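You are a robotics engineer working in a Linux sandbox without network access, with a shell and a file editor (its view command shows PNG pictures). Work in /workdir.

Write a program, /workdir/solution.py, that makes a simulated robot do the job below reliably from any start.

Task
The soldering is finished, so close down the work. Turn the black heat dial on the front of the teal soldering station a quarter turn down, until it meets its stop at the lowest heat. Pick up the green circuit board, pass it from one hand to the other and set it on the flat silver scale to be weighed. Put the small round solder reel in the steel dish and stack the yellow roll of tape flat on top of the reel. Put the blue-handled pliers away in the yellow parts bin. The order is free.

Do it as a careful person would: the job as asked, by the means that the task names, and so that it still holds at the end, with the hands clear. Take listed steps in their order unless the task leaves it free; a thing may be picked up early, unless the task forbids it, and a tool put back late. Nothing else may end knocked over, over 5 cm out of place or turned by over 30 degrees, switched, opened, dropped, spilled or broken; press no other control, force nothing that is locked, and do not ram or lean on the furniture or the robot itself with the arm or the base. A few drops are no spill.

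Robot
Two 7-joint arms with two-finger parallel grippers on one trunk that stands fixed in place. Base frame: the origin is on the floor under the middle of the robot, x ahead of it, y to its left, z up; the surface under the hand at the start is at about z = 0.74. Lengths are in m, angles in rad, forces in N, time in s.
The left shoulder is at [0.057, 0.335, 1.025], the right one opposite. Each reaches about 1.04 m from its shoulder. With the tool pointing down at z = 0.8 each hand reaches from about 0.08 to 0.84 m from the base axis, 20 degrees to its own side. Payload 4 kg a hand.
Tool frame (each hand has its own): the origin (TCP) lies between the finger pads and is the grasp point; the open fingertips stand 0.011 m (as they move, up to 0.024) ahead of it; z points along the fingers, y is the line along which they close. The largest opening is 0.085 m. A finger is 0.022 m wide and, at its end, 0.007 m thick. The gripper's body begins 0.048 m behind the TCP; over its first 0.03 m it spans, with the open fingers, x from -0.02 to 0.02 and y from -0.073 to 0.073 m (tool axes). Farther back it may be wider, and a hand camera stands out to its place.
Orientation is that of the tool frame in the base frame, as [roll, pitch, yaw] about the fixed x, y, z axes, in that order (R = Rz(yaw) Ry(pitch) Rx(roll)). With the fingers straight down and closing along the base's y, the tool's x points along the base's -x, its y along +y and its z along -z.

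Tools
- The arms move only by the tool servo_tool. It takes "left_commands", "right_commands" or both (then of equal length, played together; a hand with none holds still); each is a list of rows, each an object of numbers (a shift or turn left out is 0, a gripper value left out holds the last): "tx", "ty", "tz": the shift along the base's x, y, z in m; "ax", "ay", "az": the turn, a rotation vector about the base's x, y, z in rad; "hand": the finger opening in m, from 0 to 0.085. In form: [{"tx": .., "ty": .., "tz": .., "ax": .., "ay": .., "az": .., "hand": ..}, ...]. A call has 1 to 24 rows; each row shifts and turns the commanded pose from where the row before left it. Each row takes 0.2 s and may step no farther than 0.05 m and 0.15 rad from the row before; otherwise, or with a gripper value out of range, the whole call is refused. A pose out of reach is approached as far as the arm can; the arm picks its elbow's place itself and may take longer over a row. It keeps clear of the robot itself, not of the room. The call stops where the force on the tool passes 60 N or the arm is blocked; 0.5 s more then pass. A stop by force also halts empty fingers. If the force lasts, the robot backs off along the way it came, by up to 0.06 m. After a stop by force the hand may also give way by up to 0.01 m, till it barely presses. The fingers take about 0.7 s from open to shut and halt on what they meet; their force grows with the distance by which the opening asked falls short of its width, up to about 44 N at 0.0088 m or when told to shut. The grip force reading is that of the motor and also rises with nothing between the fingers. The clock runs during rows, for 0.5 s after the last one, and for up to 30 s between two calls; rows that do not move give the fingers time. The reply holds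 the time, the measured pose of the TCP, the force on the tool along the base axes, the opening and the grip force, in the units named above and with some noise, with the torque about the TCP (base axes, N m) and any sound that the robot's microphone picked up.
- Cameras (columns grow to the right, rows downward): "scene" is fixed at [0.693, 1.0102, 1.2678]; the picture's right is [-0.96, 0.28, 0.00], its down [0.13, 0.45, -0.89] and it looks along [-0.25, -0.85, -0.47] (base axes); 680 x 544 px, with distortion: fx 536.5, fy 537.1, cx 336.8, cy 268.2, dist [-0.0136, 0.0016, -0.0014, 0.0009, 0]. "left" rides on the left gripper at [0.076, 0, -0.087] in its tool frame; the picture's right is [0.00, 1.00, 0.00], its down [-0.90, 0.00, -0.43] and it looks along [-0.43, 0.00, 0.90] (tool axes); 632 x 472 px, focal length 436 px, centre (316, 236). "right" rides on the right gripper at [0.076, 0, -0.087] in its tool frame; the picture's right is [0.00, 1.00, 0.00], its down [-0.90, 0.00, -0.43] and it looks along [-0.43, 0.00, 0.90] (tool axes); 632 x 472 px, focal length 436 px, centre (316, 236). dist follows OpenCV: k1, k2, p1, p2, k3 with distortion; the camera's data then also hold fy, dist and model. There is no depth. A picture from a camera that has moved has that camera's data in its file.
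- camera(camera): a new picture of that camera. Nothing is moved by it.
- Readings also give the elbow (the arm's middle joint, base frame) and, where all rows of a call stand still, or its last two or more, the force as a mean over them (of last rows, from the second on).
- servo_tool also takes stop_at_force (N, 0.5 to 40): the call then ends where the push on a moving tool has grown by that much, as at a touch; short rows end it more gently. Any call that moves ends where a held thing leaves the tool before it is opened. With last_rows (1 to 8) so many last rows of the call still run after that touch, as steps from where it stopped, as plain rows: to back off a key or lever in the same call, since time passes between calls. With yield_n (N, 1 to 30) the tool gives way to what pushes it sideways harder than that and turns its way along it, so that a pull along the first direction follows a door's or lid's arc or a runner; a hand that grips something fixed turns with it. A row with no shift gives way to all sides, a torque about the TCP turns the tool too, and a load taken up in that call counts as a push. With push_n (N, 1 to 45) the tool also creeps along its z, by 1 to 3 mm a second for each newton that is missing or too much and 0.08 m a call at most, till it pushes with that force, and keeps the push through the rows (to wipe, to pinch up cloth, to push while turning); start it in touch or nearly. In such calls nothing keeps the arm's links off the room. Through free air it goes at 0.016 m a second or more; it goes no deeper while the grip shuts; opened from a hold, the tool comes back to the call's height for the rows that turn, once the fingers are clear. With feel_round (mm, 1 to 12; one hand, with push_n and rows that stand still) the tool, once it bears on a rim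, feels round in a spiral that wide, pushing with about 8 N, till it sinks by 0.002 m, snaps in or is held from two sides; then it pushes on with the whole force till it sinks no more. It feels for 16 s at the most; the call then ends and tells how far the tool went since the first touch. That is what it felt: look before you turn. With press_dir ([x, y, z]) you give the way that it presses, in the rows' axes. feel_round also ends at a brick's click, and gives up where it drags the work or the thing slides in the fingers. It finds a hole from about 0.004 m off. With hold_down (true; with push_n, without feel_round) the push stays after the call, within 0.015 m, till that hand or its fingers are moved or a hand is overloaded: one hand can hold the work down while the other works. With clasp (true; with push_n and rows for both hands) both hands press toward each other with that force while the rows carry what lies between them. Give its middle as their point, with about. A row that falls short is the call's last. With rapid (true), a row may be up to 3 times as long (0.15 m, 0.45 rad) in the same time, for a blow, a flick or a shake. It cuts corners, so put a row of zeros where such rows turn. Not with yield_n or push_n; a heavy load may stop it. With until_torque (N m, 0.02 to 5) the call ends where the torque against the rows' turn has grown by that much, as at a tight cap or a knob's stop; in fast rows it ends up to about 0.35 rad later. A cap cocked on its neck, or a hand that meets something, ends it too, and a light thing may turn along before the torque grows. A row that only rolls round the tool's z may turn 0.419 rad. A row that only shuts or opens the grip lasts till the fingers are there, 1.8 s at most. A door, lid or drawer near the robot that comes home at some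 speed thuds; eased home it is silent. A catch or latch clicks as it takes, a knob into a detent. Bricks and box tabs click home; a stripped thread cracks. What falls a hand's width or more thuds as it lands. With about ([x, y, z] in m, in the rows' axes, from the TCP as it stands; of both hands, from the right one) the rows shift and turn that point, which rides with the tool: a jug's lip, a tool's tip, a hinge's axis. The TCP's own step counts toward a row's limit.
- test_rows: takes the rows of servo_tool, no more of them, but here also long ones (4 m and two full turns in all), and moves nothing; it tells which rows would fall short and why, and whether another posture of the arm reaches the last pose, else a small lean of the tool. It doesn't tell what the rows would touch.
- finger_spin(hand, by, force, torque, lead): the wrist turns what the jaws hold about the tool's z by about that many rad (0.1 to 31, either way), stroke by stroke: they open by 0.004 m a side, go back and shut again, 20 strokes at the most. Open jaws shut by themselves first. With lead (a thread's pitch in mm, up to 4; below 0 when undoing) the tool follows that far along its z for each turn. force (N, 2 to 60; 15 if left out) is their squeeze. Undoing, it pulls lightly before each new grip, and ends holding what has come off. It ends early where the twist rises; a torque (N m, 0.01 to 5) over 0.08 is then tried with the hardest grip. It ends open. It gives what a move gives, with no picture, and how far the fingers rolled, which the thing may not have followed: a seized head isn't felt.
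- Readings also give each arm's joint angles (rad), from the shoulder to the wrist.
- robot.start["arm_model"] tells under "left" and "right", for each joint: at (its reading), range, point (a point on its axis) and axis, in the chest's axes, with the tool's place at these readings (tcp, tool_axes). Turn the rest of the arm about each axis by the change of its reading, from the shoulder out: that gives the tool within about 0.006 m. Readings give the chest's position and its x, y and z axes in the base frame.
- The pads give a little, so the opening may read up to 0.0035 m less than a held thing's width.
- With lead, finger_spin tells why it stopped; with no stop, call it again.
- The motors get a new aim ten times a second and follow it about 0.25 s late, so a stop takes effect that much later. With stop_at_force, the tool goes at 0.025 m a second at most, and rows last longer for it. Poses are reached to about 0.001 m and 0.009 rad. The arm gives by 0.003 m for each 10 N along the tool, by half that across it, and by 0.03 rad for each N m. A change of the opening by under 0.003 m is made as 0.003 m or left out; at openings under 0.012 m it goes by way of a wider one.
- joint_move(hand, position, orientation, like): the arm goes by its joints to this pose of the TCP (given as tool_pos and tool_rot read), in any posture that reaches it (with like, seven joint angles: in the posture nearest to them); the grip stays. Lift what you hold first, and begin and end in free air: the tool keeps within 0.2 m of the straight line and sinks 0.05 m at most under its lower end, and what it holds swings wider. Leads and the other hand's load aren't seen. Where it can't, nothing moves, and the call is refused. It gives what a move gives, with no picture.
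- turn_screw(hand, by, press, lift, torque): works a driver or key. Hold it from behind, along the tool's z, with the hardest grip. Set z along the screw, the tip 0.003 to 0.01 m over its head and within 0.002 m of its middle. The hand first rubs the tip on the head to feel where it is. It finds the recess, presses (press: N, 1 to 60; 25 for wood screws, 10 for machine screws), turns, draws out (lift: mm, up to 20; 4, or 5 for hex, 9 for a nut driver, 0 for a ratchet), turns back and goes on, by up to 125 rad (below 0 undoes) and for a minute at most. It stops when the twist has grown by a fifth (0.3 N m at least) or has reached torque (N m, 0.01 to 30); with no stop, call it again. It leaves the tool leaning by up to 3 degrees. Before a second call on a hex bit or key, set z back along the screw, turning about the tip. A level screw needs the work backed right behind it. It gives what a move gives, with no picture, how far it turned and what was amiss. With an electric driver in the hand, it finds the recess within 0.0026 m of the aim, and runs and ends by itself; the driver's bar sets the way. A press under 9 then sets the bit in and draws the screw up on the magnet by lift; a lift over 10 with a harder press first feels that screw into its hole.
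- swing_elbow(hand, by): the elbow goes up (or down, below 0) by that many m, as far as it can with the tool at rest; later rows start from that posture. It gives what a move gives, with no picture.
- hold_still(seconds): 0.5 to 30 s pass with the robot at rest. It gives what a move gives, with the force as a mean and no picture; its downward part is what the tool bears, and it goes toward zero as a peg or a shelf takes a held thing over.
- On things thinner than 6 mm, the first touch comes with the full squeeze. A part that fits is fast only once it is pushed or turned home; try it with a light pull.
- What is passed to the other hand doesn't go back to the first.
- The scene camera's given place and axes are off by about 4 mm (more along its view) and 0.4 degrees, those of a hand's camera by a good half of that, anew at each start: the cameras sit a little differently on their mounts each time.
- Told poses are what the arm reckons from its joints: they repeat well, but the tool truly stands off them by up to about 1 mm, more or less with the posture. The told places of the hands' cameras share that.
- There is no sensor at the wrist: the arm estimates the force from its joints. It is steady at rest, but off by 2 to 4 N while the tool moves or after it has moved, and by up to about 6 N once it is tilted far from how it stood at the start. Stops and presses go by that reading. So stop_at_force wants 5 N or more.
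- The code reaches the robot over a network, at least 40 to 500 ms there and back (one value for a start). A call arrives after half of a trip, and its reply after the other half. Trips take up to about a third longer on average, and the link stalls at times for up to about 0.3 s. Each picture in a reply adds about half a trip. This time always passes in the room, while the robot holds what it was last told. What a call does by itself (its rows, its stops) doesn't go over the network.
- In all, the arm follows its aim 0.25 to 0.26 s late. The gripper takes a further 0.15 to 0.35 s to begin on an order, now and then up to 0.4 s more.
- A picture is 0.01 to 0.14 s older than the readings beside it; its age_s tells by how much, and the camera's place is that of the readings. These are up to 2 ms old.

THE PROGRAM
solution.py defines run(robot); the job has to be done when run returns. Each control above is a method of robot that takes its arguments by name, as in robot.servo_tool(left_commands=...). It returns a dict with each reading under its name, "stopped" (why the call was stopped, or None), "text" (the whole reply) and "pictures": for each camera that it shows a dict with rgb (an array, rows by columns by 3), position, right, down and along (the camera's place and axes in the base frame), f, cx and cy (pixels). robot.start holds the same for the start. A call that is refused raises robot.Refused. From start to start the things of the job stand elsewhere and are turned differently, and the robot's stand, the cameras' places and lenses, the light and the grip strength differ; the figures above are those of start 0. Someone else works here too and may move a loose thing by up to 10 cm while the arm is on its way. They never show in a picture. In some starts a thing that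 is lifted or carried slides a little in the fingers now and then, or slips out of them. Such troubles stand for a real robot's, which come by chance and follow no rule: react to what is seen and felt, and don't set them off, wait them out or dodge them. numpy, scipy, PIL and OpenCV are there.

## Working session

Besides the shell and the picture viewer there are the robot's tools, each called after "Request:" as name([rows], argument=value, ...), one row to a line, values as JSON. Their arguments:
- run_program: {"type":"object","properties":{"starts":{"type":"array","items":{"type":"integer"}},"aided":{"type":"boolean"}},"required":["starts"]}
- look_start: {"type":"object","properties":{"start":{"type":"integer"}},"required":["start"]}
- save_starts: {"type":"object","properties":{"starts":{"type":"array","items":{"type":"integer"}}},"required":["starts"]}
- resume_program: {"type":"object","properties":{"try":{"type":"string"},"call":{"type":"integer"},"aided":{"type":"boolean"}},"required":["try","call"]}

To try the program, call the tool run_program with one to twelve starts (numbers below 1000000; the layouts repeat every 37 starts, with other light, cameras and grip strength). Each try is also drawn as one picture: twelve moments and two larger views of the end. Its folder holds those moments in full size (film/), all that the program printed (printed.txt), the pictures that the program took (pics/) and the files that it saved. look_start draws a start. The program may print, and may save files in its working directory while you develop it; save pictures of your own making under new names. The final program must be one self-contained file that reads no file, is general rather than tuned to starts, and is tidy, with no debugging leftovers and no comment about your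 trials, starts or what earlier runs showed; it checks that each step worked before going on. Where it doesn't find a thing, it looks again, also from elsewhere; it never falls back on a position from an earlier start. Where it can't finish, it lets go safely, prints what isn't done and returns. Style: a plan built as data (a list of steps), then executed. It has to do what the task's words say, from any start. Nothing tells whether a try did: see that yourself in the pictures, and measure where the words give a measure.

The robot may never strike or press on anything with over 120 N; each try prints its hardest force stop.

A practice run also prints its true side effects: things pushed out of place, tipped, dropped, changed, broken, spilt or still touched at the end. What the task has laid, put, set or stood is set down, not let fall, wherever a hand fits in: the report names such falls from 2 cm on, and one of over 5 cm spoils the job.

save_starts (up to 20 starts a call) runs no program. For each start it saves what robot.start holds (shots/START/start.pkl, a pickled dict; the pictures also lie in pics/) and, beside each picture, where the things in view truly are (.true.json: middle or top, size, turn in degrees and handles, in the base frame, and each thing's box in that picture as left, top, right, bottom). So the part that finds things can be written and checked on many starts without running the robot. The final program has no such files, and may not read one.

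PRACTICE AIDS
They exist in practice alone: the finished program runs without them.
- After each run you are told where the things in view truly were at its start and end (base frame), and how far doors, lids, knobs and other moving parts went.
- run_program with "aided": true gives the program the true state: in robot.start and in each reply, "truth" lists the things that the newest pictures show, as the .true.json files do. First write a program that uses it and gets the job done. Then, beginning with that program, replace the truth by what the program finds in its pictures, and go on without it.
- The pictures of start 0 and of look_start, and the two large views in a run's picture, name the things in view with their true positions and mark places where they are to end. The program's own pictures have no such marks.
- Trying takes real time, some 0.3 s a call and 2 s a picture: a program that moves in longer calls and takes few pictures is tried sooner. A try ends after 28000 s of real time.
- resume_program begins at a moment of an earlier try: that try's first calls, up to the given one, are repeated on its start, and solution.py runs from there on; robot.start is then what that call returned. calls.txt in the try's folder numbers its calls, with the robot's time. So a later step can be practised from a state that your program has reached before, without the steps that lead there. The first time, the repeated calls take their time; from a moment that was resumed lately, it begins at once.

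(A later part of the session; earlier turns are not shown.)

```bash
cd /workdir/dev; wc -l p*.py; cat p1_head.py p2_shapes.py
```

```text
  118 p1_head.py
  127 p2_shapes.py
  314 p3_vision.py
  300 p4_arm.py
  249 p5_bench.py
  575 p6_tasks.py
   76 p9_dev.py
 1759 total
"""Close down a soldering bench with two arms.

The things are found in the hand cameras by fitting their shapes to colour and edges. Every step
of PLAN is carried out, checked by a fresh look, and tried again if the check fails.
"""
from dataclasses import dataclass, replace
from functools import partial
from itertools import product
from typing import Callable, NamedTuple

import cv2
import numpy as np
from scipy.spatial.transform import Rotation

BENCH = 0.74
X, Y, UP = np.eye(3)
MIRROR = np.array([1, -1, 1])
FULLY_OPEN = 0.085
deg = np.radians


class Trouble(Exception):
    """Something did not go as planned; the step may be tried again."""


class OutOfReach(Trouble):
    """An arm cannot get to a pose."""


class Dropped(Trouble):
    def __init__(self, thing, where):
        super().__init__(f"the {thing.name} slipped out of the fingers")
        self.thing, self.where = thing, where


# ------------------------------------------------------------------------------------- geometry

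def turn(vector):
    return Rotation.from_rotvec(vector).as_matrix()


def heading(angle):
    return np.array([np.cos(angle), np.sin(angle), 0.0])


def bearing(vector):
    return float(np.arctan2(vector[1], vector[0]))


def wrap(angle, period=2 * np.pi):
    return (angle + period / 2) % period - period / 2


def apart(a, b):
    """Horizontal distance."""
    return np.hypot(a[..., 0] - b[..., 0], a[..., 1] - b[..., 1])


def ramp(value, zero, one):
    return np.clip((value - zero) / (one - zero), 0.0, 1.0)


def steps(limit, step):
    """Evenly spaced values from -limit to limit, zero among them."""
    count = int(round(limit / step))
    return np.arange(-count, count + 1) * step


class Frame(NamedTuple):
    """A rigid pose, or a batch of them along the first axis."""
    pos: np.ndarray
    rot: np.ndarray

    def place(self, points):
        return points @ np.swapaxes(self.rot, -1, -2) + self.pos[..., None, :]

    def local(self, points):
        return (points - self.pos) @ self.rot

    def carry(self, other):
        return Frame(self.pos + self.rot @ other.pos, self.rot @ other.rot)

    def relative(self, other):
        return Frame(self.local(other.pos), self.rot.T @ other.rot)

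    def nudged(self, twists, pivot):
        """Shifted by twists[..., :3] and turned by twists[..., 3:] about the pivot."""
        spin = turn(twists[..., 3:])
        return Frame(pivot + spin @ (self.pos - pivot) + twists[..., :3], spin @ self.rot)

    def pick(self, index):
        return Frame(self.pos[index], self.rot[index])

    @property
    def yaw(self):
        return bearing(self.rot[:, 0])

    @property
    def slant(self):
        return float(np.arccos(np.clip(self.rot[2, 2], -1, 1)))


def upright(pos, yaw=0.0):
    return Frame(np.array(pos, float), turn(yaw * UP))


def shifts(*axes):
    return np.array([np.r_[axis, 0, 0, 0] for axis in axes]).reshape(-1, 6)


def turns(*axes):
    return np.array([np.r_[0, 0, 0, axis] for axis in axes]).reshape(-1, 6)


def box(xs, ys, zs):
    return np.array(list(product(xs, ys, zs)), float)


# ------------------------------------------------------------------------ shapes of the things
# A thing's frame lies in the middle of its underside, with x along its length.

def circle(radius, height, count=48):
    angle = np.linspace(0, 2 * np.pi, count + 1)
    return np.c_[radius * np.cos(angle), radius * np.sin(angle), np.full(count + 1, height)]


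def loop(corners, spacing):
    """A closed line through the corners, with points about this far apart."""
    corners = np.array(corners, float)
    pieces = [np.linspace(a, b, max(1, round(np.linalg.norm(b - a) / spacing)), endpoint=False)
              for a, b in zip(corners, np.roll(corners, -1, 0))]
    return np.vstack(pieces + [corners[:1]])


def rectangle(length, width, height, spacing, bevel=0.0):
    x, y = length / 2, width / 2
    half = [(x, bevel - y), (x, y - bevel), (x - bevel, y), (bevel - x, y)] if bevel else [
        (x, -y), (x, y)]
    return loop([(s * a, s * b, height) for s in (1, -1) for a, b in half], spacing)


@dataclass(frozen=True, eq=False)
class Thing:
    """What a thing looks like. Its lines run with its colour on their left."""
    name: str
    tint: str
    lines: tuple
    height: float
    margin: float               # how far beside its lines the colour is tested
    period: float = 0.0         # the turn after which it looks the same; 0 if it is round
    solid: bool = False         # its sides have its colour too
    patches: tuple = ()         # (tint, points) that it also shows
    width: float = 0.0          # between the fingers that hold it
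    forms: tuple = ()           # other shapes that it can take

    def __post_init__(self):
        ends = np.concatenate([np.stack([line[:-1], line[1:]], 1) for line in self.lines])
        edge = ends.mean(1)
        along = ends[:, 1] - ends[:, 0]
        outward = np.cross(along, UP)
        outward /= np.linalg.norm(outward, axis=1, keepdims=True)
        body = np.vstack([edge] + [points for _, points in self.patches])
        body = np.vstack([body, body * [1, 1, 0]])
        vars(self).update(ends=ends, edge=edge, outward=outward, body=body,
                          radius=float(np.hypot(*body[:, :2].T).max()))


def pliers(spread, forms=()):
    """The pliers with their two halves turned apart about the rivet by this angle."""
    profile = [(-0.086, 0.0160, 0.0250), (-0.076, 0.0143, 0.0269), (-0.052, 0.0147, 0.0274),
               (-0.028, 0.0134, 0.0266), (-0.010, 0.0110, 0.0248), (0.008, 0.0063, 0.0235),
               (0.016, 0.0085, 0.0210)]
    corners = [(x, inner, 0.008) for x, inner, _ in profile]
    corners += [(x, outer, 0.008) for x, _, outer in profile[::-1]]
    half = upright(np.zeros(3)).nudged(-spread / 2 * turns(UP)[0], 0.047 * X)
    handle = half.place(loop(corners, 0.009))
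    jaw = half.place(box(np.linspace(0.04, 0.084, 5), (-0.005,), (0.012,)))
    return Thing("pliers", "blue", (handle, handle[::-1] * MIRROR), 0.016, 0.005, 2 * np.pi,
                 patches=(("grey", np.vstack([jaw, jaw * MIRROR])),),
                 width=0.051 + 0.06 * spread, forms=forms)


BIN_HEIGHT, BIN_FLOOR = 0.11, 0.003
BIN_RIM = [(-0.1145, -0.0745, 0.11), (0.055, -0.0745, 0.11), (0.1145, -0.0745, 0.05),
           (0.1145, 0.0745, 0.05), (0.055, 0.0745, 0.11), (-0.1145, 0.0745, 0.11)]
DISH_FLOOR = 0.014
PCB_LEVEL = 0.0095

REEL = Thing("solder reel", "grey", (circle(0.026, 0.022),), 0.022, 0.004, width=0.052,
             patches=(("grey", circle(0.012, 0.022, 8)),))
TAPE = Thing("roll of tape", "yellow", (circle(0.031, 0.019, 40), circle(0.0203, 0.019, 24)[::-1]),
             0.019, 0.004, solid=True, width=0.062,
             patches=(("plain", circle(0.0175, 0.019, 12)),))
BOARD = Thing("circuit board", "green", (rectangle(0.07, 0.05, PCB_LEVEL, 0.004),), 0.023, 0.004,
              np.pi, width=0.05)
PLIERS = pliers(0.0, tuple(pliers(spread) for spread in deg(np.arange(2, 37, 2))))
DISH = Thing("steel dish", "steel", (circle(0.075, 0.042, 72),), 0.042, 0.007,
             patches=(("grey", np.vstack([circle(r, DISH_FLOOR, 12) for r in (0.04, 0.055)])),))
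BIN = Thing("parts bin", "yellow", (loop(BIN_RIM, 0.01),), BIN_HEIGHT, 0.008, 2 * np.pi, True,
            patches=(("yellow", rectangle(0.22, 0.14, 0.03, 0.03)),))
SCALE = Thing("scale", "grey", (rectangle(0.218, 0.168, 0.018, 0.01, 0.014),), 0.018, 0.008, np.pi,
              patches=(("grey", rectangle(0.13, 0.1, 0.018, 0.03)),))
STATION = Thing("soldering station", "teal", (rectangle(0.12, 0.108, 0.09, 0.008),), 0.092, 0.007,
                np.pi, True, patches=(("teal", rectangle(0.06, 0.09, 0.092, 0.02)),))
THINGS = (REEL, TAPE, BOARD, PLIERS, DISH, BIN, SCALE, STATION)
WALL_SLOPES = {DISH: 0.4, BIN: 0.0}


# ----------------------------------------------------------------- shape of a hand (tool frame)

def tip_reach(opening):
    """How far the fingertips stand ahead of the TCP; they swing forward as they close."""
    return np.sqrt(0.0575 ** 2 - (opening / 2 - 0.0057) ** 2) - 0.033


def finger_parts(opening):
    """Corners of the convex parts of both fingers."""
    gap, tip = opening / 2, tip_reach(opening)
    knuckle = 0.063 + 0.12 * opening
    links = [(gap - 0.001, tip - 0.038), (gap + 0.033, tip - 0.046), (knuckle, -0.074),
             (knuckle, -0.084), (0.01, -0.084)]
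    parts = [box((-0.011, 0.011), (gap, gap + 0.0075), (tip, tip - 0.04)),
             box((-0.011, 0.011), (gap, gap + 0.0145), (tip - 0.007, tip - 0.04)),
             np.array([(x, y, z) for x in (-0.019, 0.019) for y, z in links])]
    return parts + [part * MIRROR for part in parts]


HAND_BODY = np.vstack([
    box((0.064, 0.082, 0.1), (-0.017, 0.017), (-0.083, -0.116)),        # camera
    box((-0.054,), (-0.02, 0.02), (-0.084, -0.121)),                    # box opposite it
    box((0.082,), (-0.048, 0, 0.048), (-0.135, -0.172)),                # wrist module
    *[circle(0.042, z, 8) for z in (-0.1, -0.15, -0.2, -0.25, -0.31)]])


def pad_edges():
    """Edges of the open finger pads that stand out against the bench."""
    gap, tip = FULLY_OPEN / 2, tip_reach(FULLY_OPEN)
    lines = [np.linspace(a, b, 9) for a, b in (
        ((0.0092, gap + 0.006, tip - 0.0008), (0.0092, gap + 0.001, tip - 0.0008)),
        ((0.006, gap, tip), (-0.006, gap, tip)),
        ((-0.0108, gap, tip - 0.007), (-0.0108, gap, tip - 0.028)))]
    lines += [line[::-1] * MIRROR for line in lines]
    return np.concatenate([np.stack([line[:-1], line[1:]], 1) for line in lines])
```

```bash
cd /workdir/dev; cat p3_vision.py
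```

```text
# --------------------------------------------------------------------------------------- vision

TINTS = {
    "grey": lambda r, b, v: ramp(np.hypot(r + 0.145, b - 0.3), 0.2, 0.11) * ramp(v, -1.5, -1.0),
    "steel": lambda r, b, v: np.maximum(
        TINTS["grey"](r, b, v),
        ramp(np.hypot(r + 0.06, b - 0.12), 0.3, 0.2) * ramp(abs(v + 1.15), 0.75, 0.5)),
    "yellow": lambda r, b, v: ramp(b, -0.17, -0.33) * ramp(r, -0.25, -0.15),
    "plain": lambda r, b, v: ramp(b, -0.33, -0.17),
    "green": lambda r, b, v: ramp(r + 0.6 * b, -0.02, -0.11) * ramp(r, -0.13, -0.2)
    * ramp(b, 0.33, 0.25),
    "blue": lambda r, b, v: ramp(b, 0.45, 0.6) * ramp(r, -0.21, -0.28),
    "teal": lambda r, b, v: ramp(r, -0.28, -0.4) * ramp(b, 0.15, 0.27) * ramp(b, 0.58, 0.46),
    "finger": lambda r, b, v: ramp(v, -0.1, -0.4),
    "clutter": lambda r, b, v: np.maximum(ramp(np.hypot(r, b), 0.14, 0.22), ramp(v, -0.6, -0.9)),
}
TUMBLING = np.vstack([0.005 * shifts(X, Y, UP), 0.25 * turns(X, Y), 0.15 * turns(UP)])


class Sighting(NamedTuple):
    frame: Frame
    colour: float       # how well the colours match, up to 1
    edges: float        # the share of the visible outline that lies on an edge
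    seen: float         # the share of the outline that is visible
    form: Thing

    @property
    def fit(self):
        return self.edges + 0.45 * self.colour if self.colour > 0.25 else 0.0

    @property
    def merit(self):
        return self.fit + 0.2 * self.seen

    @property
    def plausible(self):
        """Good enough where the thing is expected."""
        return self.fit > 0.98

    @property
    def sure(self):
        """Good enough anywhere."""
        return self.fit > 1.08 + 0.8 * max(0.7 - self.seen, 0)

    @property
    def beyond_doubt(self):
        return self.fit > 1.27


class Finder:
    """Fits shapes to what one or more pictures show."""
    slack = 0.0006      # how far an edge may lie from where the shape puts it

    def snap(self, ends, tint, frame, freedom, reach):
        """Move a frame, by twists of about the sizes in freedom, till its outline lies on edges."""
        middles = ends.mean(1)
        pivot = frame.place(middles).mean(0)
        slack = max(1.0, self.slack * self.magnification(frame.place(middles)))
        amount, identity = np.zeros(len(freedom)), np.eye(len(freedom))
        for width in np.maximum([reach, reach, reach / 2, 0, 0], 1.5 + 1.5 * slack):
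            outline = frame.nudged(amount @ freedom, pivot).place(ends)
            middle, normal, offset, weight, clear = self.edge_offsets(outline, tint, width)
            probes = frame.nudged((amount + 0.01 * identity) @ freedom, pivot)
            slope = 100 * ((self.pixels(probes.place(middles)) - middle) * normal).sum(-1).T
            step = np.zeros(len(freedom))
            for scale in (width, width / 2, width / 4, width / 4):
                trust = weight / (1 + ((offset - slope @ step) / scale) ** 2) ** 2 / 4
                step = np.linalg.solve(slope.T * trust @ slope + identity,
                                       slope.T * trust @ offset - amount)
            amount += step
        fitting = weight * ramp(abs(offset - slope @ step), 2 * slack, slack)
        return frame.nudged(amount @ freedom, pivot), fitting.sum() / (clear.sum() + 1)

    def scores(self, thing, frames, least_seen):
        """A quick rating of many candidate frames, by colour alone."""
        scores = [np.zeros(0)]
        for start in range(0, len(frames.pos), 4000):
            match, seen = self.colour_match(thing, frames.pick(slice(start, start + 4000)), 2)
            scores.append(match * (seen >= least_seen) * (0.7 + 0.3 * seen))
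        return np.concatenate(scores)

    def fits(self, thing, frames, freedom, least_seen):
        """A few distinct candidates with a good rating, snapped to the edges."""
        scores, sightings = self.scores(thing, frames, least_seen), []
        while len(sightings) < 4 and scores.max(initial=0) > 0.1:
            rough = frames.pick(scores.argmax())
            near = np.linalg.norm(frames.pos - rough.pos, axis=1) < 2 * thing.margin
            scores[near & (abs(frames.rot - rough.rot).max((1, 2)) <= 0.3)] = 0
            reach = np.clip(thing.margin * self.magnification(rough.pos[None]), 4, 14)
            frame, edges = self.snap(thing.ends, thing.tint, rough, freedom, reach)
            match, seen = self.colour_match(thing, frame)
            sightings.append(Sighting(frame, float(match), float(edges), float(seen), thing))
        return sightings

    def best_fit(self, thing, frames, freedom, least_seen):
        """The best sighting, in any of the thing's forms; None if no candidate is in view."""
        sightings = []
        for form in (thing, *thing.forms):
            if not any(sighting.beyond_doubt for sighting in sightings):
                sightings += self.fits(form, frames, freedom, least_seen)
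        return best_of(sightings)

    def candidates(self, thing, spots):
        """Upright frames, at every turn, on those spots that show some of the thing's colour."""
        probes = circle(0.6 * thing.radius, thing.edge[:, 2].mean(), 9)
        if thing is PLIERS:
            probes = circle(0.045, 0.008, 36)
        share = self.visible_tint(thing.tint, spots[:, None] + probes)
        spots = spots[share > {PLIERS: 0.04, TAPE: 0.1}.get(thing, 0.3)]
        count = max(1, int(thing.period * thing.radius / (1.6 * thing.margin)))
        rots = turn(np.outer(np.arange(count) * thing.period / count, UP))
        return Frame(np.repeat(spots, count, 0), np.tile(rots, (len(spots), 1, 1)))

    def find(self, thing, near, radius, ground, least_seen):
        """Look for an upright thing around a place; ground gives the level of spots."""
        spots = spots_around(near, radius, thing.margin * (1.25 if thing.period else 0.9), [BENCH])
        spots[:, 2] = ground(spots)
        return self.best_fit(thing, self.candidates(thing, spots), sliding(thing), least_seen)

    def find_tumbled(self, thing, near, radius, least_seen):
        """Look for a thing that may lie aslant or on top of others, narrowing down by rounds."""
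        levels = BENCH + np.arange(0, 0.12 if thing is PLIERS else 0.06, 0.012)
        rough = self.candidates(thing, spots_around(near, radius, 2 * thing.margin, levels))
        scatter = np.random.default_rng(0).normal(size=(4, 60, 60, 6)) * TUMBLING.sum(0)
        sightings = []
        for form in (thing, *thing.forms[3::5]):
            frames = rough
            for twists in scatter * np.array([1, 1, 0.5, 0.25])[:, None, None, None]:
                best = np.argsort(-self.scores(form, frames, least_seen))[:len(twists)]
                if not len(best):
                    return None
                batches = [frame.nudged(twist, frame.place(form.edge).mean(0))
                           for frame, twist in zip(map(frames.pick, best), twists)]
                frames = Frame(*map(np.concatenate, zip(*batches)))
            sightings += self.fits(form, frames, TUMBLING, least_seen)
        best = best_of(sightings)
        return best and self.best_fit(thing, best.frame.pick(None), TUMBLING, least_seen)


class View(Finder):
    """A hand camera's picture: log red/green, blue/green and brightness, relative to the bench."""

    def __init__(self, picture, tool, wood=None):
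        self.tool = tool
        self.camera = Frame(np.array(picture["position"], float),
                            np.array([picture[k] for k in ("right", "down", "along")], float).T)
        self.focal = np.array([picture["f"], picture.get("fy", picture["f"])])
        self.centre = np.array([picture["cx"], picture["cy"]], float)
        light = np.log(cv2.GaussianBlur(picture["rgb"].astype(np.float32), (0, 0), 0.9) + 4)
        colour = light - light[..., 1:2] * np.float32([1, 0, 1])
        colour = colour[..., [0, 2, 1]]
        self.wood = self.bench_colour(colour[::3, ::3].reshape(-1, 3), wood)
        self.colour = (colour - self.wood).astype(np.float32)
        self.clear = np.zeros(colour.shape[:2], np.float32)
        self.clear[2:-2, 2:-2] = 1
        self.tints = {}

    @staticmethod
    def bench_colour(pixels, known):
        red, blue, value = pixels.T
        if known is None:
            return np.median(pixels[(red > -0.03) & (abs(blue + 0.38) < 0.27) & (value > 4.3)], 0)
        wooden = (np.hypot(red - known[0], blue - known[1]) < 0.08) & (value > known[2] - 0.8)
        return np.median(pixels[wooden], 0) if wooden.mean() > 0.1 else known

    def pixels(self, points):
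        local = self.camera.local(points)
        return local[..., :2] / np.maximum(local[..., 2:], 0.005) * self.focal + self.centre

    def magnification(self, points):
        """Pixels to the metre at these points."""
        return self.focal[0] / np.median(np.linalg.norm(points - self.camera.pos, axis=1))

    @staticmethod
    def read(layer, pixels):
        flat = pixels.reshape(-1, 2).astype(np.float32)
        grid = np.pad(flat, ((0, -len(flat) % 1024), (0, 0))).reshape(-1, 1024, 2)
        values = cv2.remap(layer, grid, None, cv2.INTER_LINEAR)
        return values.reshape(-1, *layer.shape[2:])[:len(flat)].reshape(
            pixels.shape[:-1] + layer.shape[2:])

    def tint(self, name):
        if name not in self.tints:
            share = TINTS[name](*cv2.split(self.colour)).astype(np.float32)
            if name == "green":     # copper rings pierce it
                share = cv2.morphologyEx(share, cv2.MORPH_CLOSE, np.ones((9, 9)))
            self.tints[name] = share
        return self.tints[name]

    def silhouette(self, points, grow):
        mask = np.zeros(self.clear.shape, np.uint8)
        hull = cv2.convexHull(np.clip(self.pixels(points), -5000, 5000).astype(np.int32))
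        cv2.fillConvexPoly(mask, hull, 1)
        cv2.polylines(mask, [hull], True, 1, 2 * grow + 1)
        return mask > 0

    def hide(self, points, grow=5):
        self.clear[self.silhouette(points, grow)] = 0

    def visible_tint(self, name, points):
        return self.read(self.tint(name) * self.clear, self.pixels(points)).mean(-1)

    def mean_tint(self, name, points):
        pixels = self.pixels(points)
        clear = self.read(self.clear, pixels)
        return ((self.read(self.tint(name), pixels) * clear).sum(-1) + 0.005) / (clear.sum(-1) + 0.01)

    def colour_match(self, thing, frames, stride=1):
        """How well a thing's colour stops at its outline, and how much of that is in view."""
        edge, beside = thing.edge[::stride], thing.margin * thing.outward[::stride]
        inner, outer = (self.pixels(frames.place(edge + s * beside)) for s in (-1, 1))
        clear = self.read(self.clear, inner) * self.read(self.clear, outer)
        inside, outside = (self.read(self.tint(thing.tint), p) for p in (inner, outer))
        if thing.solid:
            foot = self.pixels(frames.place((edge + beside) * [1, 1, 0]))
            hidden = 1 - self.read(self.clear, foot)
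            outside = np.minimum(outside, self.read(self.tint(thing.tint), foot) + hidden)
        if thing.tint in ("grey", "steel"):     # these may lie on their like
            contrast = self.read(self.colour, inner) - self.read(self.colour, outer)
            outside *= ramp(np.linalg.norm(contrast * [3, 3, 1], axis=-1), 0.25, 0.05)
        match = (inside * (1 - outside) * clear).sum(-1) / (clear.sum(-1) + 1)
        for name, points in thing.patches:
            match *= 0.3 + 0.7 * self.mean_tint(name, frames.place(points))
        return match, clear.mean(-1)

    def edge_offsets(self, ends, tint, reach):
        """For each piece of an outline: its middle, normal, and the nearby edge's offset and weight."""
        ends = self.pixels(ends)
        middle, along = ends.mean(1), ends[:, 1] - ends[:, 0]
        normal = np.c_[-along[:, 1], along[:, 0]] / (np.hypot(*along.T)[:, None] + 1e-9)
        offsets = steps(reach + 3, 0.5)
        line = middle[:, None] + offsets[:, None] * normal[:, None]
        colour, share = self.read(self.colour, line), self.read(self.tint(tint), line)
        contrast = np.linalg.norm((colour[:, 8:-4] - colour[:, 4:-8]) * [2, 2, 1], axis=-1)
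        strength = contrast / (contrast + 0.15) * (0.25 + 0.75 * share[:, :-12])
        offsets = offsets[6:-6]
        best = (strength * (1 - 0.6 * share[:, 12:]) * (1 - 0.3 * (offsets / reach) ** 2)).argmax(1)
        near = abs(offsets - offsets[best, None]) <= 1.5
        sharp = near * contrast ** 3 + 1e-12
        rows = np.arange(len(ends))
        clear = self.read(self.clear, line[:, 3:-3]).min(1) > 0.99
        if tint != "grey":
            strength *= 1 - 0.6 * share[:, 12:]
        weight = ramp(contrast[rows, best], 0.04, 0.1) * ramp(strength[rows, best], 0.02, 0.2)
        return middle, normal, (sharp * offsets).sum(1) / sharp.sum(1), weight * clear, clear


class Stereo(Finder):
    """Views from different sides, used as one; together they tell height and slant."""
    slack = 0.001

    def __init__(self, views):
        self.views = views

    def pixels(self, points):
        return np.concatenate([view.pixels(points) for view in self.views], -2)

    def magnification(self, points):
        return np.mean([view.magnification(points) for view in self.views])

    def visible_tint(self, name, points):
        return np.min([view.visible_tint(name, points) for view in self.views], 0)

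    def colour_match(self, thing, frames, stride=1):
        match, seen = zip(*(view.colour_match(thing, frames, stride) for view in self.views))
        return np.mean(match, 0), np.min(seen, 0)

    def edge_offsets(self, ends, tint, reach):
        parts = zip(*(view.edge_offsets(ends, tint, reach) for view in self.views))
        return [np.concatenate(part) for part in parts]


def best_of(sightings):
    return max(filter(None, sightings), key=lambda sighting: sighting.merit, default=None)


def preferring(expected, search):
    """The sighting that was expected, unless a search finds a clearly better one."""
    other = None if expected and expected.beyond_doubt else search()
    expected = expected if expected and expected.plausible else None
    if other and other.sure and (not expected or other.merit > expected.merit + 0.08):
        return other
    return expected


def spots_around(middle, radius, spacing, levels):
    span = steps(radius, spacing)
    spots = box(middle[0] + span, middle[1] + span, levels)
    return spots[apart(spots, middle) <= radius]


def sliding(thing):
    """The ways in which a thing can move on a flat top."""
    ways = [0.01 * shifts(X, Y), 0.001 * shifts(UP)]
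    return np.vstack(ways + [0.2 * turns(UP)] if thing.period else ways)


def mount_error(views):
    """Where a hand's camera truly sits, relative to its given place, from how its pads appear."""
    ends, errors = pad_edges(), []
    span = steps(0.007, 0.001)
    for view in views:
        tool = view.tool
        middle, normal, *_ = view.edge_offsets(tool.place(ends), "finger", 3)
        tried = tool.nudged(box(span, span, span) @ shifts(*view.camera.rot.T), tool.pos)
        pixels = view.pixels(tried.place(ends.mean(1)))
        inner, outer = (view.read(view.colour, pixels + s * normal)[..., 2] for s in (-2.5, 2.5))
        rough = tried.pick(np.clip(outer - inner, 0, 0.6).sum(1).argmax())
        pads, support = view.snap(ends, "finger", rough, 0.01 * shifts(*view.camera.rot.T), 4)
        if support > 0.6:
            errors.append((tool.pos - pads.pos) @ view.camera.rot)
    return np.median(errors, 0) if errors else np.zeros(3)
```

```bash
cd /workdir/dev; cat p4_arm.py p5_bench.py
```

```text
# ----------------------------------------------------------------------------------------- arms

WRIST_LENGTH = 0.3095           # from the wrist's middle to the TCP
STRETCH = (0.254, 0.726)        # usable distances from shoulder to wrist
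UPPER_ARM, FOREARM = 0.421, 0.314
WRIST_BIAS = 0.35               # the wrist's roll that comes from the elbow standing outward
PARKING = np.array([0.42, 0.6, 1.1])
EASY_JOINTS = [-0.9, 0.4, -0.4, 1.4, 0.15, 1.4, 0.0]
TRAVEL_HEIGHT = 0.94
FINGER_ROOM = 0.0145            # how far beyond a thing's width the fingers open
SQUEEZE = 0.012                 # how far under a thing's width the fingers are told to close


@dataclass(frozen=True, eq=False)
class Pose:
    """A pose of the TCP. With no tilt or roll the fingers point down.

    yaw is the bearing of the camera's side and counts whole turns of the wrist;
    tilt swings the fingers toward that side, roll swings them along their closing line.
    """
    pos: np.ndarray
    yaw: float
    tilt: float = 0.0
    roll: float = 0.0

    @property
    def frame(self):
        angles = [self.yaw, -self.tilt, np.pi + self.roll]
        return Frame(self.pos, Rotation.from_euler("ZYX", angles).as_matrix())

    def shifted(self, shift):
        return replace(self, pos=self.pos + shift)

    def at_height(self, height):
        return self.shifted((height - self.pos[2]) * UP)

    def toward(self, other, share):
        return Pose(*(a + (b - a) * share for a, b in zip(vars(self).values(), vars(other).values())))

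    def turn_to(self, other):
        return abs(other.yaw - self.yaw) + np.hypot(other.tilt - self.tilt, other.roll - self.roll)


def lean(up):
    """Tilt and roll of a tool in whose axes this vector points up."""
    return float(np.arcsin(np.clip(up[0], -1, 1))), float(np.arctan2(-up[1], -up[2]))


def pose_of(frame, yaw=0.0):
    """The pose of a tool frame, counting whole turns so as to come nearest to this yaw."""
    return Pose(frame.pos, yaw + wrap(frame.yaw - yaw), *lean(frame.rot[2]))


def tool_with(point, at, yaw, tilt=0.0, roll=0.0):
    """The pose in which a point of the tool frame lies at a place."""
    pose = Pose(np.array(at, float), yaw, tilt, roll)
    return pose.shifted(-pose.frame.rot @ point)


class Link:
    """The robot and its newest readings."""

    def __init__(self, robot):
        self.robot, self.readings = robot, robot.start

    def call(self, tool, **arguments):
        try:
            reply = getattr(self.robot, tool)(**arguments)
        except self.robot.Refused as refusal:
            raise Trouble(f"{tool} was refused: {refusal}") from refusal
        if "left_tool_pos" in reply:
            self.readings = reply
        return reply


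class Arm:
    def __init__(self, link, name, side):
        self.link, self.name, self.side = link, name, side
        start = link.robot.start
        self.shoulder = np.add(start["chest position"], start["arm_model"][name]["point"][1])
        self.yaw = self.yaw_by_joints()
        self.mount = np.zeros(3)    # correction of the camera's place, in its own axes
        self.wood = None            # the bench's colour in its camera
        self.load = None            # the thing that it holds ...
        self.hold = None            # ... and that thing's frame in the tool frame

    def reading(self, key):
        return self.link.readings[f"{self.name}_{key}"]

    def yaw_by_joints(self):
        roll = self.reading("joint angles")[6] + WRIST_BIAS
        return bearing(self.tool.pos - self.shoulder) - self.side * roll

    @property
    def twisted(self):
        """Whether shoulder or wrist have swung over, so that joints may run into their ends."""
        joints = self.reading("joint angles")
        return max(abs(joints[2]), abs(joints[4])) > 1.5 or joints[5] < 0

    @property
    def tool(self):
        rot = Rotation.from_euler("xyz", self.reading("tool_rot")).as_matrix()
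        return Frame(np.array(self.reading("tool_pos"), float), rot)

    @property
    def pose(self):
        return pose_of(self.tool, self.yaw)

    @property
    def opening(self):
        return self.reading("grip_width")

    @property
    def carried(self):
        return self.tool.carry(self.hold)

    def to_wrist(self, pose):
        return pose.pos - WRIST_LENGTH * pose.frame.rot[:, 2] - self.shoulder

    def spin(self, pose):
        """How far the wrist is turned from the middle of its range."""
        return pose.yaw - bearing(pose.pos - self.shoulder) + self.side * WRIST_BIAS

    def bend(self, pose):
        """The angle between forearm and tool, with the elbow up."""
        wrist = self.to_wrist(pose)
        stretch = np.linalg.norm(wrist)
        slope = np.arcsin(wrist[2] / stretch) - np.arccos(
            (FOREARM ** 2 + stretch ** 2 - UPPER_ARM ** 2) / (2 * FOREARM * stretch))
        forearm = np.cos(slope) * heading(bearing(wrist)) + np.sin(slope) * UP
        return np.arccos(forearm @ pose.frame.rot[:, 2])

    def strain(self, pose):
        """0 for an easy pose, more near the arm's limits, infinite beyond them."""
        wrist, spin = self.to_wrist(pose), abs(self.spin(pose))
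        stretch = np.linalg.norm(wrist)
        if not (STRETCH[0] <= stretch <= STRETCH[1] and spin < 3.0):
            return np.inf
        elbow_over_shoulder = ramp(np.linalg.norm(wrist - UPPER_ARM * UP), 0.37, 0.3)
        return float(ramp(stretch, 0.69, STRETCH[1]) + ramp(stretch, 0.28, STRETCH[0])
                     + 3 * ramp(spin, 2.1, 3.0) + 3 * ramp(self.bend(pose), deg(108), deg(120))
                     + 0.6 * elbow_over_shoulder)

    def effort(self, pose):
        return self.strain(pose) + 0.1 * self.pose.turn_to(pose)

    def unwound(self, pose):
        """The same pose without whole turns of the wrist."""
        return replace(pose, yaw=pose.yaw - self.spin(pose) + wrap(self.spin(pose)))

    def within_reach(self, pose):
        """The pose, drawn toward or away from the shoulder as far as the arm needs."""
        wrist = self.to_wrist(pose)
        out = np.hypot(*wrist[:2])
        limits = np.sqrt(np.maximum(np.square(STRETCH) - wrist[2] ** 2, 0))
        return pose.shifted((np.clip(out, *limits) - out) * heading(bearing(wrist)))

    def line(self, start, goal, shift, angle, ease=False):
        """Poses from start to goal, no farther apart than this shift and angle."""
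        length = max(np.linalg.norm(goal.pos - start.pos) / shift, start.turn_to(goal) / angle)
        count = max(1, int(np.ceil(length * (1.5 if ease else 1))))
        shares = np.arange(1, count) / count
        shares = shares ** 2 * (3 - 2 * shares) if ease else shares
        return [self.within_reach(start.toward(goal, share)) for share in shares] + [goal]

    def path(self, goals, shift, angle, ease=False):
        poses = [self.pose]
        for goal in goals:
            poses += self.line(poses[-1], goal, shift, angle, ease)
        return poses

    @staticmethod
    def rows(poses):
        frames = [pose.frame for pose in poses]
        moves = [np.r_[b.pos - a.pos, Rotation.from_matrix(b.rot @ a.rot.T).as_rotvec()]
                 for a, b in zip(frames, frames[1:])]
        return [dict(zip(("tx", "ty", "tz", "ax", "ay", "az"), move.tolist())) for move in moves]

    def can_follow(self, goals):
        for coarse in (1, 1.5, 2, 3, 4, 8):
            rows = self.rows(self.path(goals, 0.1 * coarse, 0.4 * min(coarse, 4)))
            if len(rows) <= 24:
                break
        try:
            reply = self.link.call("test_rows", **{f"{self.name}_commands": rows[:24]})
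        except Trouble:
            return False
        return f"{self.name} hand would fall short" not in reply

    def send(self, rows, **options):
        reply = self.link.call("servo_tool", **{f"{self.name}_commands": rows}, **options)
        return reply["stopped"]

    def check_load(self, stopped=None):
        lost = "left the tool" in (stopped or "")
        if self.load and (lost or self.opening < self.load.width - 0.7 * SQUEEZE):
            thing, where, self.load = self.load, self.carried.pos, None
            raise Dropped(thing, where)

    def play(self, poses, opening=None, **options):
        """Run through poses; the reason of an early stop, or None."""
        fine = poses[:1]
        for pose in poses[1:]:
            parts = int(np.linalg.norm(pose.pos - fine[-1].pos) / 0.049) + 1
            fine += [fine[-1].toward(pose, (k + 1) / parts) for k in range(parts)]
        rows = self.rows(fine)
        if opening is not None:
            rows[0]["hand"] = float(opening)
        for first in range(0, len(rows), 24):
            stopped = self.send(rows[first:first + 24], **options)
            last = fine[first:first + 25]
            self.yaw = (last[0].yaw + last[-1].yaw) / 2
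            self.yaw = self.pose.yaw
            self.check_load(stopped)
            if stopped:
                return stopped
        return None

    def move(self, *goals, opening=None, pace=1.0):
        gentle = self.load is not None
        shift, angle = (0.035, 0.11) if gentle else (0.045, 0.14)
        stopped = self.play(self.path(goals, pace * shift, angle, gentle), opening)
        goal = goals[-1]
        if not stopped and 0.005 < np.linalg.norm(self.tool.pos - goal.pos) < 0.025:
            stopped = self.play(self.path([goal], pace * shift, angle))
        if stopped:
            raise Trouble(f"the {self.name} arm was stopped: {stopped}")
        if np.linalg.norm(self.tool.pos - goal.pos) > 0.008 or self.pose.turn_to(goal) > 0.08:
            raise OutOfReach(f"the {self.name} arm does not reach its place")

    def creep(self, goal, near, force=7.0, step=0.004):
        """Go slowly toward the goal till something resists; how far it stays short of the goal.

        The force reading wavers, so a stop that is not near the goal has to come twice.
        """
        short = np.inf
        for _ in range(4):
            stopped = self.play(self.path([goal], step, 0.03), stop_at_force=force)
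            before, short = short, float(np.linalg.norm(goal.pos - self.tool.pos))
            if not stopped or short < near or before - short < 0.003:
                break
        return short

    def set_fingers(self, opening):
        self.send([{"hand": float(np.clip(opening, 0, FULLY_OPEN))}])

    def route(self, goal):
        """Up, across and down: the way of an empty hand."""
        here = self.pose
        if apart(here.pos, goal.pos) < 0.025 and here.turn_to(goal) < 0.3:
            return [goal]
        rise = [here.at_height(TRAVEL_HEIGHT)] * int(here.pos[2] < TRAVEL_HEIGHT - 0.005)
        over = [goal.at_height(TRAVEL_HEIGHT)] * int(goal.pos[2] < TRAVEL_HEIGHT - 0.005)
        return [self.within_reach(pose) for pose in rise + over] + [goal]

    def travel(self, goal, opening=None):
        route = self.route(goal)
        opening = None if self.load else opening
        if opening is not None and self.tool.pos[2] < TRAVEL_HEIGHT - 0.05 and len(route) > 1:
            self.move(route.pop(0))
        self.move(*route, opening=opening)

    def roam(self, goal):
        """Travel to a pose high above the bench, or as near to it as the arm gets."""
        try:
            self.travel(goal, FULLY_OPEN)
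        except OutOfReach:
            if self.tool.pos[2] < min(TRAVEL_HEIGHT, goal.pos[2]) - 0.02:
                raise

    def park(self):
        """Go up and out to the arm's own side, into a posture that leaves all joints room."""
        place = PARKING * [1, self.side, 1]
        level = Pose(place, bearing(place - self.shoulder) - self.side * WRIST_BIAS)
        if np.linalg.norm(self.tool.pos - place) > 0.02:
            self.roam(replace(level, yaw=level.yaw + np.clip(self.spin(self.pose), -1.2, 1.2)))
        if (self.twisted or np.linalg.norm(self.tool.pos - place) > 0.02) and not self.load:
            angles = Rotation.from_matrix(level.frame.rot).as_euler("xyz")
            self.link.call("joint_move", hand=self.name, position=place.tolist(),
                           orientation=angles.tolist(), like=EASY_JOINTS)
            self.yaw = self.yaw_by_joints()

    def raw_view(self, reply=None):
        reply = reply or self.link.call("camera", camera=self.name)
        view = View(reply["pictures"][self.name], self.tool, self.wood)
        if self.wood is None:
            self.wood = view.wood
        return view

    def adjust(self, view, opening):
        """Correct the view's camera place and mask the fingers in it."""
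        view.camera = Frame(view.camera.pos + view.camera.rot @ self.mount, view.camera.rot)
        for part in finger_parts(opening):
            view.hide(view.tool.place(part), 3)
        return view

    def look(self):
        return self.adjust(self.raw_view(), self.opening)


# ------------------------------------------------------------- what is known of the bench

BENCH_MIDDLE = np.array([0.55, 0.0, BENCH])
BENCH_RADIUS = 0.75
OPEN_SPACE = np.array([0.8, 0.68, np.inf])      # tall things stand beyond these bounds

# Places from which a hand surveys the bench: x, y and yaw toward the arm's own side, z, tilt
LOOKOUTS = ((0.41, 0.14, -180, 1.14, 17), (0.41, 0.42, -130, 1.14, 17), (0.62, 0.22, 0, 1.12, 42))
MORE_LOOKOUTS = ((0.56, 0.0, 0, 1.1, 20), (0.4, 0.0, -120, 1.05, 20), (0.6, 0.42, 20, 1.1, 25))


def hand_points(opening):
    """Points all over a hand, in the tool frame."""
    share = np.linspace(0, 1, 5)[:, None, None, None]
    cloud = [(part[:, None] * share + part * (1 - share)).reshape(-1, 3)
             for part in finger_parts(opening)]
    return np.unique(np.round(np.vstack(cloud + [HAND_BODY]) / 0.002), axis=0) * 0.002


def overhang(points):
    """How far the points reach out of the open space over the bench, along each axis."""
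    beyond = points - np.clip(points, -OPEN_SPACE, OPEN_SPACE)
    return beyond.max(0) + beyond.min(0)


def outside(thing, frame, points):
    """How far points lie outside a thing's ground plan; negative within it."""
    local = frame.local(points)
    if not thing.period:
        return np.hypot(local[..., 0], local[..., 1]) - thing.radius
    return (abs(local[..., :2]) - abs(thing.body[:, :2]).max(0)).max(-1)


class Bench:
    def __init__(self, robot):
        self.link = Link(robot)
        self.left, self.right = self.arms = Arm(self.link, "left", 1), Arm(self.link, "right", -1)
        self.places = {}        # thing -> its frame when it was last seen
        self.forms = {}         # thing -> the shape that it had then
        self.views = []
        self.misses = []        # tool poses at which a grip went wrong
        self.board_passed = False

    def other(self, arm):
        return self.right if arm is self.left else self.left

    def holder(self, thing):
        return next((arm for arm in self.arms if arm.load is thing), None)

    def opening_for(self, thing):
        return min(self.forms[thing].width + FINGER_ROOM, FULLY_OPEN)

    def take_turn(self, arm):
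        """Make room for an arm, and undo its twist."""
        if not self.other(arm).load:
            self.other(arm).park()
        if arm.twisted and not arm.load:
            arm.park()

    def within(self, container, points, inset=0.0):
        if container not in self.places or self.holder(container):
            return np.zeros(np.shape(points)[:-1], bool)
        return outside(container, self.places[container], points) < -inset

    def ground(self, thing, spots):
        """The level at which a thing would stand on these spots."""
        level = np.full(spots.shape[:-1], BENCH)
        if thing.width:
            for support, height in ((SCALE, SCALE.height), (DISH, DISH_FLOOR), (BIN, BIN_FLOOR)):
                level = np.where(self.within(support, spots), BENCH + height, level)
        if thing is TAPE and REEL in self.places:
            level = np.where(self.within(REEL, spots), self.places[REEL].pos[2] + REEL.height, level)
        return level

    def clearance(self, points, ignore=(), hollow=False):
        """The least distance from the points to the things whose places are known."""
        least = 1.0
        for thing, frame in self.places.items():
            if thing not in ignore and not self.holder(thing):
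                side = outside(thing, frame, points)
                above = points[..., 2] - frame.pos[2] - thing.height
                if thing is BIN:        # its front is cut down aslant
                    above = np.maximum(above, (frame.local(points) - BIN_RIM[2]) @ (X + UP) / 2 ** 0.5)
                gaps = [side]
                if hollow and thing in WALL_SLOPES:     # all points inside will do as well
                    gaps.append(WALL_SLOPES[thing] * above - side - 0.0025)
                least = min(least, np.maximum(gaps, above).reshape(len(gaps), -1).min(1).max())
        return least

    def clutter(self, points):
        """For each point, whether all views that show it show something other than the bench."""
        taken = np.ones(points.shape[:-1])
        for view in self.views:
            pixels = view.pixels(points)
            bare = view.read(view.clear, pixels) * (1 - view.read(view.tint("clutter"), pixels))
            taken = np.minimum(taken, 1 - bare)
        return taken

    # ---- looking

    def look(self, arm):
        view = arm.look()
        if arm.load:
            self.measure_hold(arm, view)
            view.hide(arm.carried.place(arm.load.body), 6)
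        self.views = self.views[-9:] + [view]
        return view

    def measure_hold(self, arm, view):
        """See how the thing lies in the fingers; it can only slide and pivot between the pads."""
        thing, tool, believed = arm.load, arm.tool, arm.carried
        closing = tool.rot[:, 1]
        ways = np.vstack([shifts(np.cross(closing, UP), UP), turns(closing)])
        freedom = np.vstack([ways * np.c_[[0.005, 0.005, 0.1]], 0.001 * shifts(closing)])
        if thing.period:
            freedom = np.vstack([freedom, 0.02 * turns(UP)])
        pads = tool.pos + 0.012 * tool.rot[:, 2]
        twists = box(steps(0.018, 0.003), steps(0.015, 0.003), steps(0.6, 0.1)) @ ways
        sighting = preferring(
            view.best_fit(thing, believed.pick(None), freedom, 0.2),
            lambda: view.best_fit(thing, believed.nudged(twists, pads), freedom, 0.2))
        if sighting:
            arm.hold = tool.relative(sighting.frame)
        return sighting

    def note(self, thing, frame, form=None):
        """Remember where a thing is; unless it clearly does not, it stands on what is under it."""
        self.forms[thing] = form or thing
        known = self.places.get(thing, frame).yaw
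        yaw = known + wrap(frame.yaw - known, thing.period) if thing.period else 0.0
        standing = upright([*frame.pos[:2], self.ground(thing, frame.pos)], yaw)
        tumbled = frame.slant > deg(8) or abs(frame.pos[2] - standing.pos[2]) > 0.007
        self.places[thing] = frame if thing.width and tumbled else standing

    def lies_flat(self, thing):
        frame = self.places[thing]
        return frame.slant < deg(8) and abs(frame.pos[2] - self.ground(thing, frame.pos)) < 0.007

    def sight(self, view, thing, radius=0.14):
        """Look for a thing in a view, at and around its last place."""
        known = self.places[thing]
        sighting = preferring(
            view.best_fit(thing, known.pick(None), sliding(thing), 0.18),
            lambda: view.find(thing, known.pos, radius, partial(self.ground, thing), 0.45))
        if isinstance(view, Stereo):
            sighting = preferring(sighting, lambda: view.find_tumbled(thing, known.pos, radius, 0.45))
        if sighting:
            self.note(thing, sighting.frame, sighting.form)
        return sighting

    def scan(self, views, thing):
        """The best sighting of a thing anywhere on the bench; it is noted if it is sure."""
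        ground = partial(self.ground, thing)
        sightings = [view.find(thing, BENCH_MIDDLE, BENCH_RADIUS, ground, 0.65) for view in views]
        best = best_of(s for s in sightings if s and s.sure and s.seen > 0.6)
        if best:
            self.note(thing, best.frame, best.form)
        return best or best_of(sightings)

    def go_to_lookout(self, arm, lookout):
        x, y, yaw, z, tilt = lookout
        arm.roam(Pose(np.array([x, y * arm.side, z]), deg(yaw * arm.side), deg(tilt)))

    def first_survey(self):
        raw = {arm: [arm.raw_view(self.link.robot.start)] for arm in self.arms}
        for lookout, arm in product(LOOKOUTS, self.arms):
            self.go_to_lookout(arm, lookout)
            raw[arm].append(arm.raw_view())
        for arm, views in raw.items():
            arm.mount = mount_error(views)
            self.views += [arm.adjust(view, FULLY_OPEN) for view in views]
        for thing in THINGS:
            self.scan(self.views, thing)

    def search(self, thing):
        """Look all over the bench for a thing, and then closely at what might be it."""
        hints = []
        self.places.pop(thing, None)
        for lookouts in (LOOKOUTS, MORE_LOOKOUTS):
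            for arm, lookout in product([arm for arm in self.arms if not arm.load], lookouts):
                self.take_turn(arm)
                self.go_to_lookout(arm, lookout)
                hint = self.scan([self.look(arm)], thing)
                if thing in self.places:
                    return
                if hint and not (thing.width and overhang(hint.frame.pos[None]).any()):
                    hints.append(hint)
            for _ in range(2):
                hint = best_of(hints)
                if hint:
                    self.note(thing, hint.frame)
                    if self.examine(thing):
                        return
                    del self.places[thing]
                    hints = [h for h in hints if apart(h.frame.pos, hint.frame.pos) > 0.06]
        raise Trouble(f"the {thing.name} cannot be found")

    def view_from_above(self, point, distance, best_tilt, swing):
        """Bring a camera to look down at a point; an arm that holds something keeps it level."""
        aim = np.array([0.076, 0, -0.087]) + distance * np.array([-0.33, 0, 0.944])
        hand, options = hand_points(FULLY_OPEN), []
        for arm in [arm for arm in self.arms if arm.load] or self.arms:
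            yaws = [arm.pose.yaw + swing, *(bearing(point - arm.shoulder) + steps(2.4, 0.8))]
            tilts = [arm.pose.tilt] if arm.load else deg([20, 5, -10, 35, 50])
            for yaw, tilt in product(yaws, tilts):
                pose = tool_with(aim, point, yaw, tilt)
                excess = overhang(pose.frame.place(hand))
                pose = arm.unwound(pose.shifted(-excess))
                cost = (arm.strain(pose) + 0.2 * abs(pose.yaw - yaws[0]) + 2 * abs(tilt - best_tilt)
                        + 0.3 * apart(point, arm.shoulder) + 12 * np.linalg.norm(excess)
                        + np.linalg.norm(pose.pos - arm.tool.pos))
                options.append((cost, arm, pose))
        arm, pose = self.choose(options, Arm.route, "a place to look from")
        arm.roam(pose)
        return self.look(arm)

    def choose(self, options, way, what):
        """The cheapest (cost, arm, pose, ...) whose way the arm can follow."""
        for cost, arm, *poses in sorted(options, key=lambda option: option[0])[:30]:
            if np.isfinite(cost):
                self.take_turn(arm)
                if arm.can_follow(way(arm, *poses)):
                    return arm, poses[0]
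        raise OutOfReach(f"no arm can reach {what}")

    def examine(self, thing):
        """Look for a thing from two sides of its last place; whether it is thereabouts."""
        place, views = self.places[thing].pos, []
        for distance, tilt, swing in ((0.25, deg(20), 0.0), (0.29, deg(-10), 0.8)):
            views.append(self.view_from_above(place, distance + thing.radius, tilt, swing))
            if not thing.width and self.sight(views[-1], thing, 0.2):
                return True
        if not thing.width:
            return False
        for support in (SCALE, DISH, BIN):
            if self.within(support, place, -0.03):
                self.sight(views[0], support)
        return any(self.sight(view, thing, 0.2) for view in (Stereo(views), *views[::-1]))

    def locate(self, thing):
        if thing not in self.places or not self.examine(thing):
            self.search(thing)

    def place_of(self, thing):
        if thing not in self.places:
            self.search(thing)
        return self.places[thing]
```

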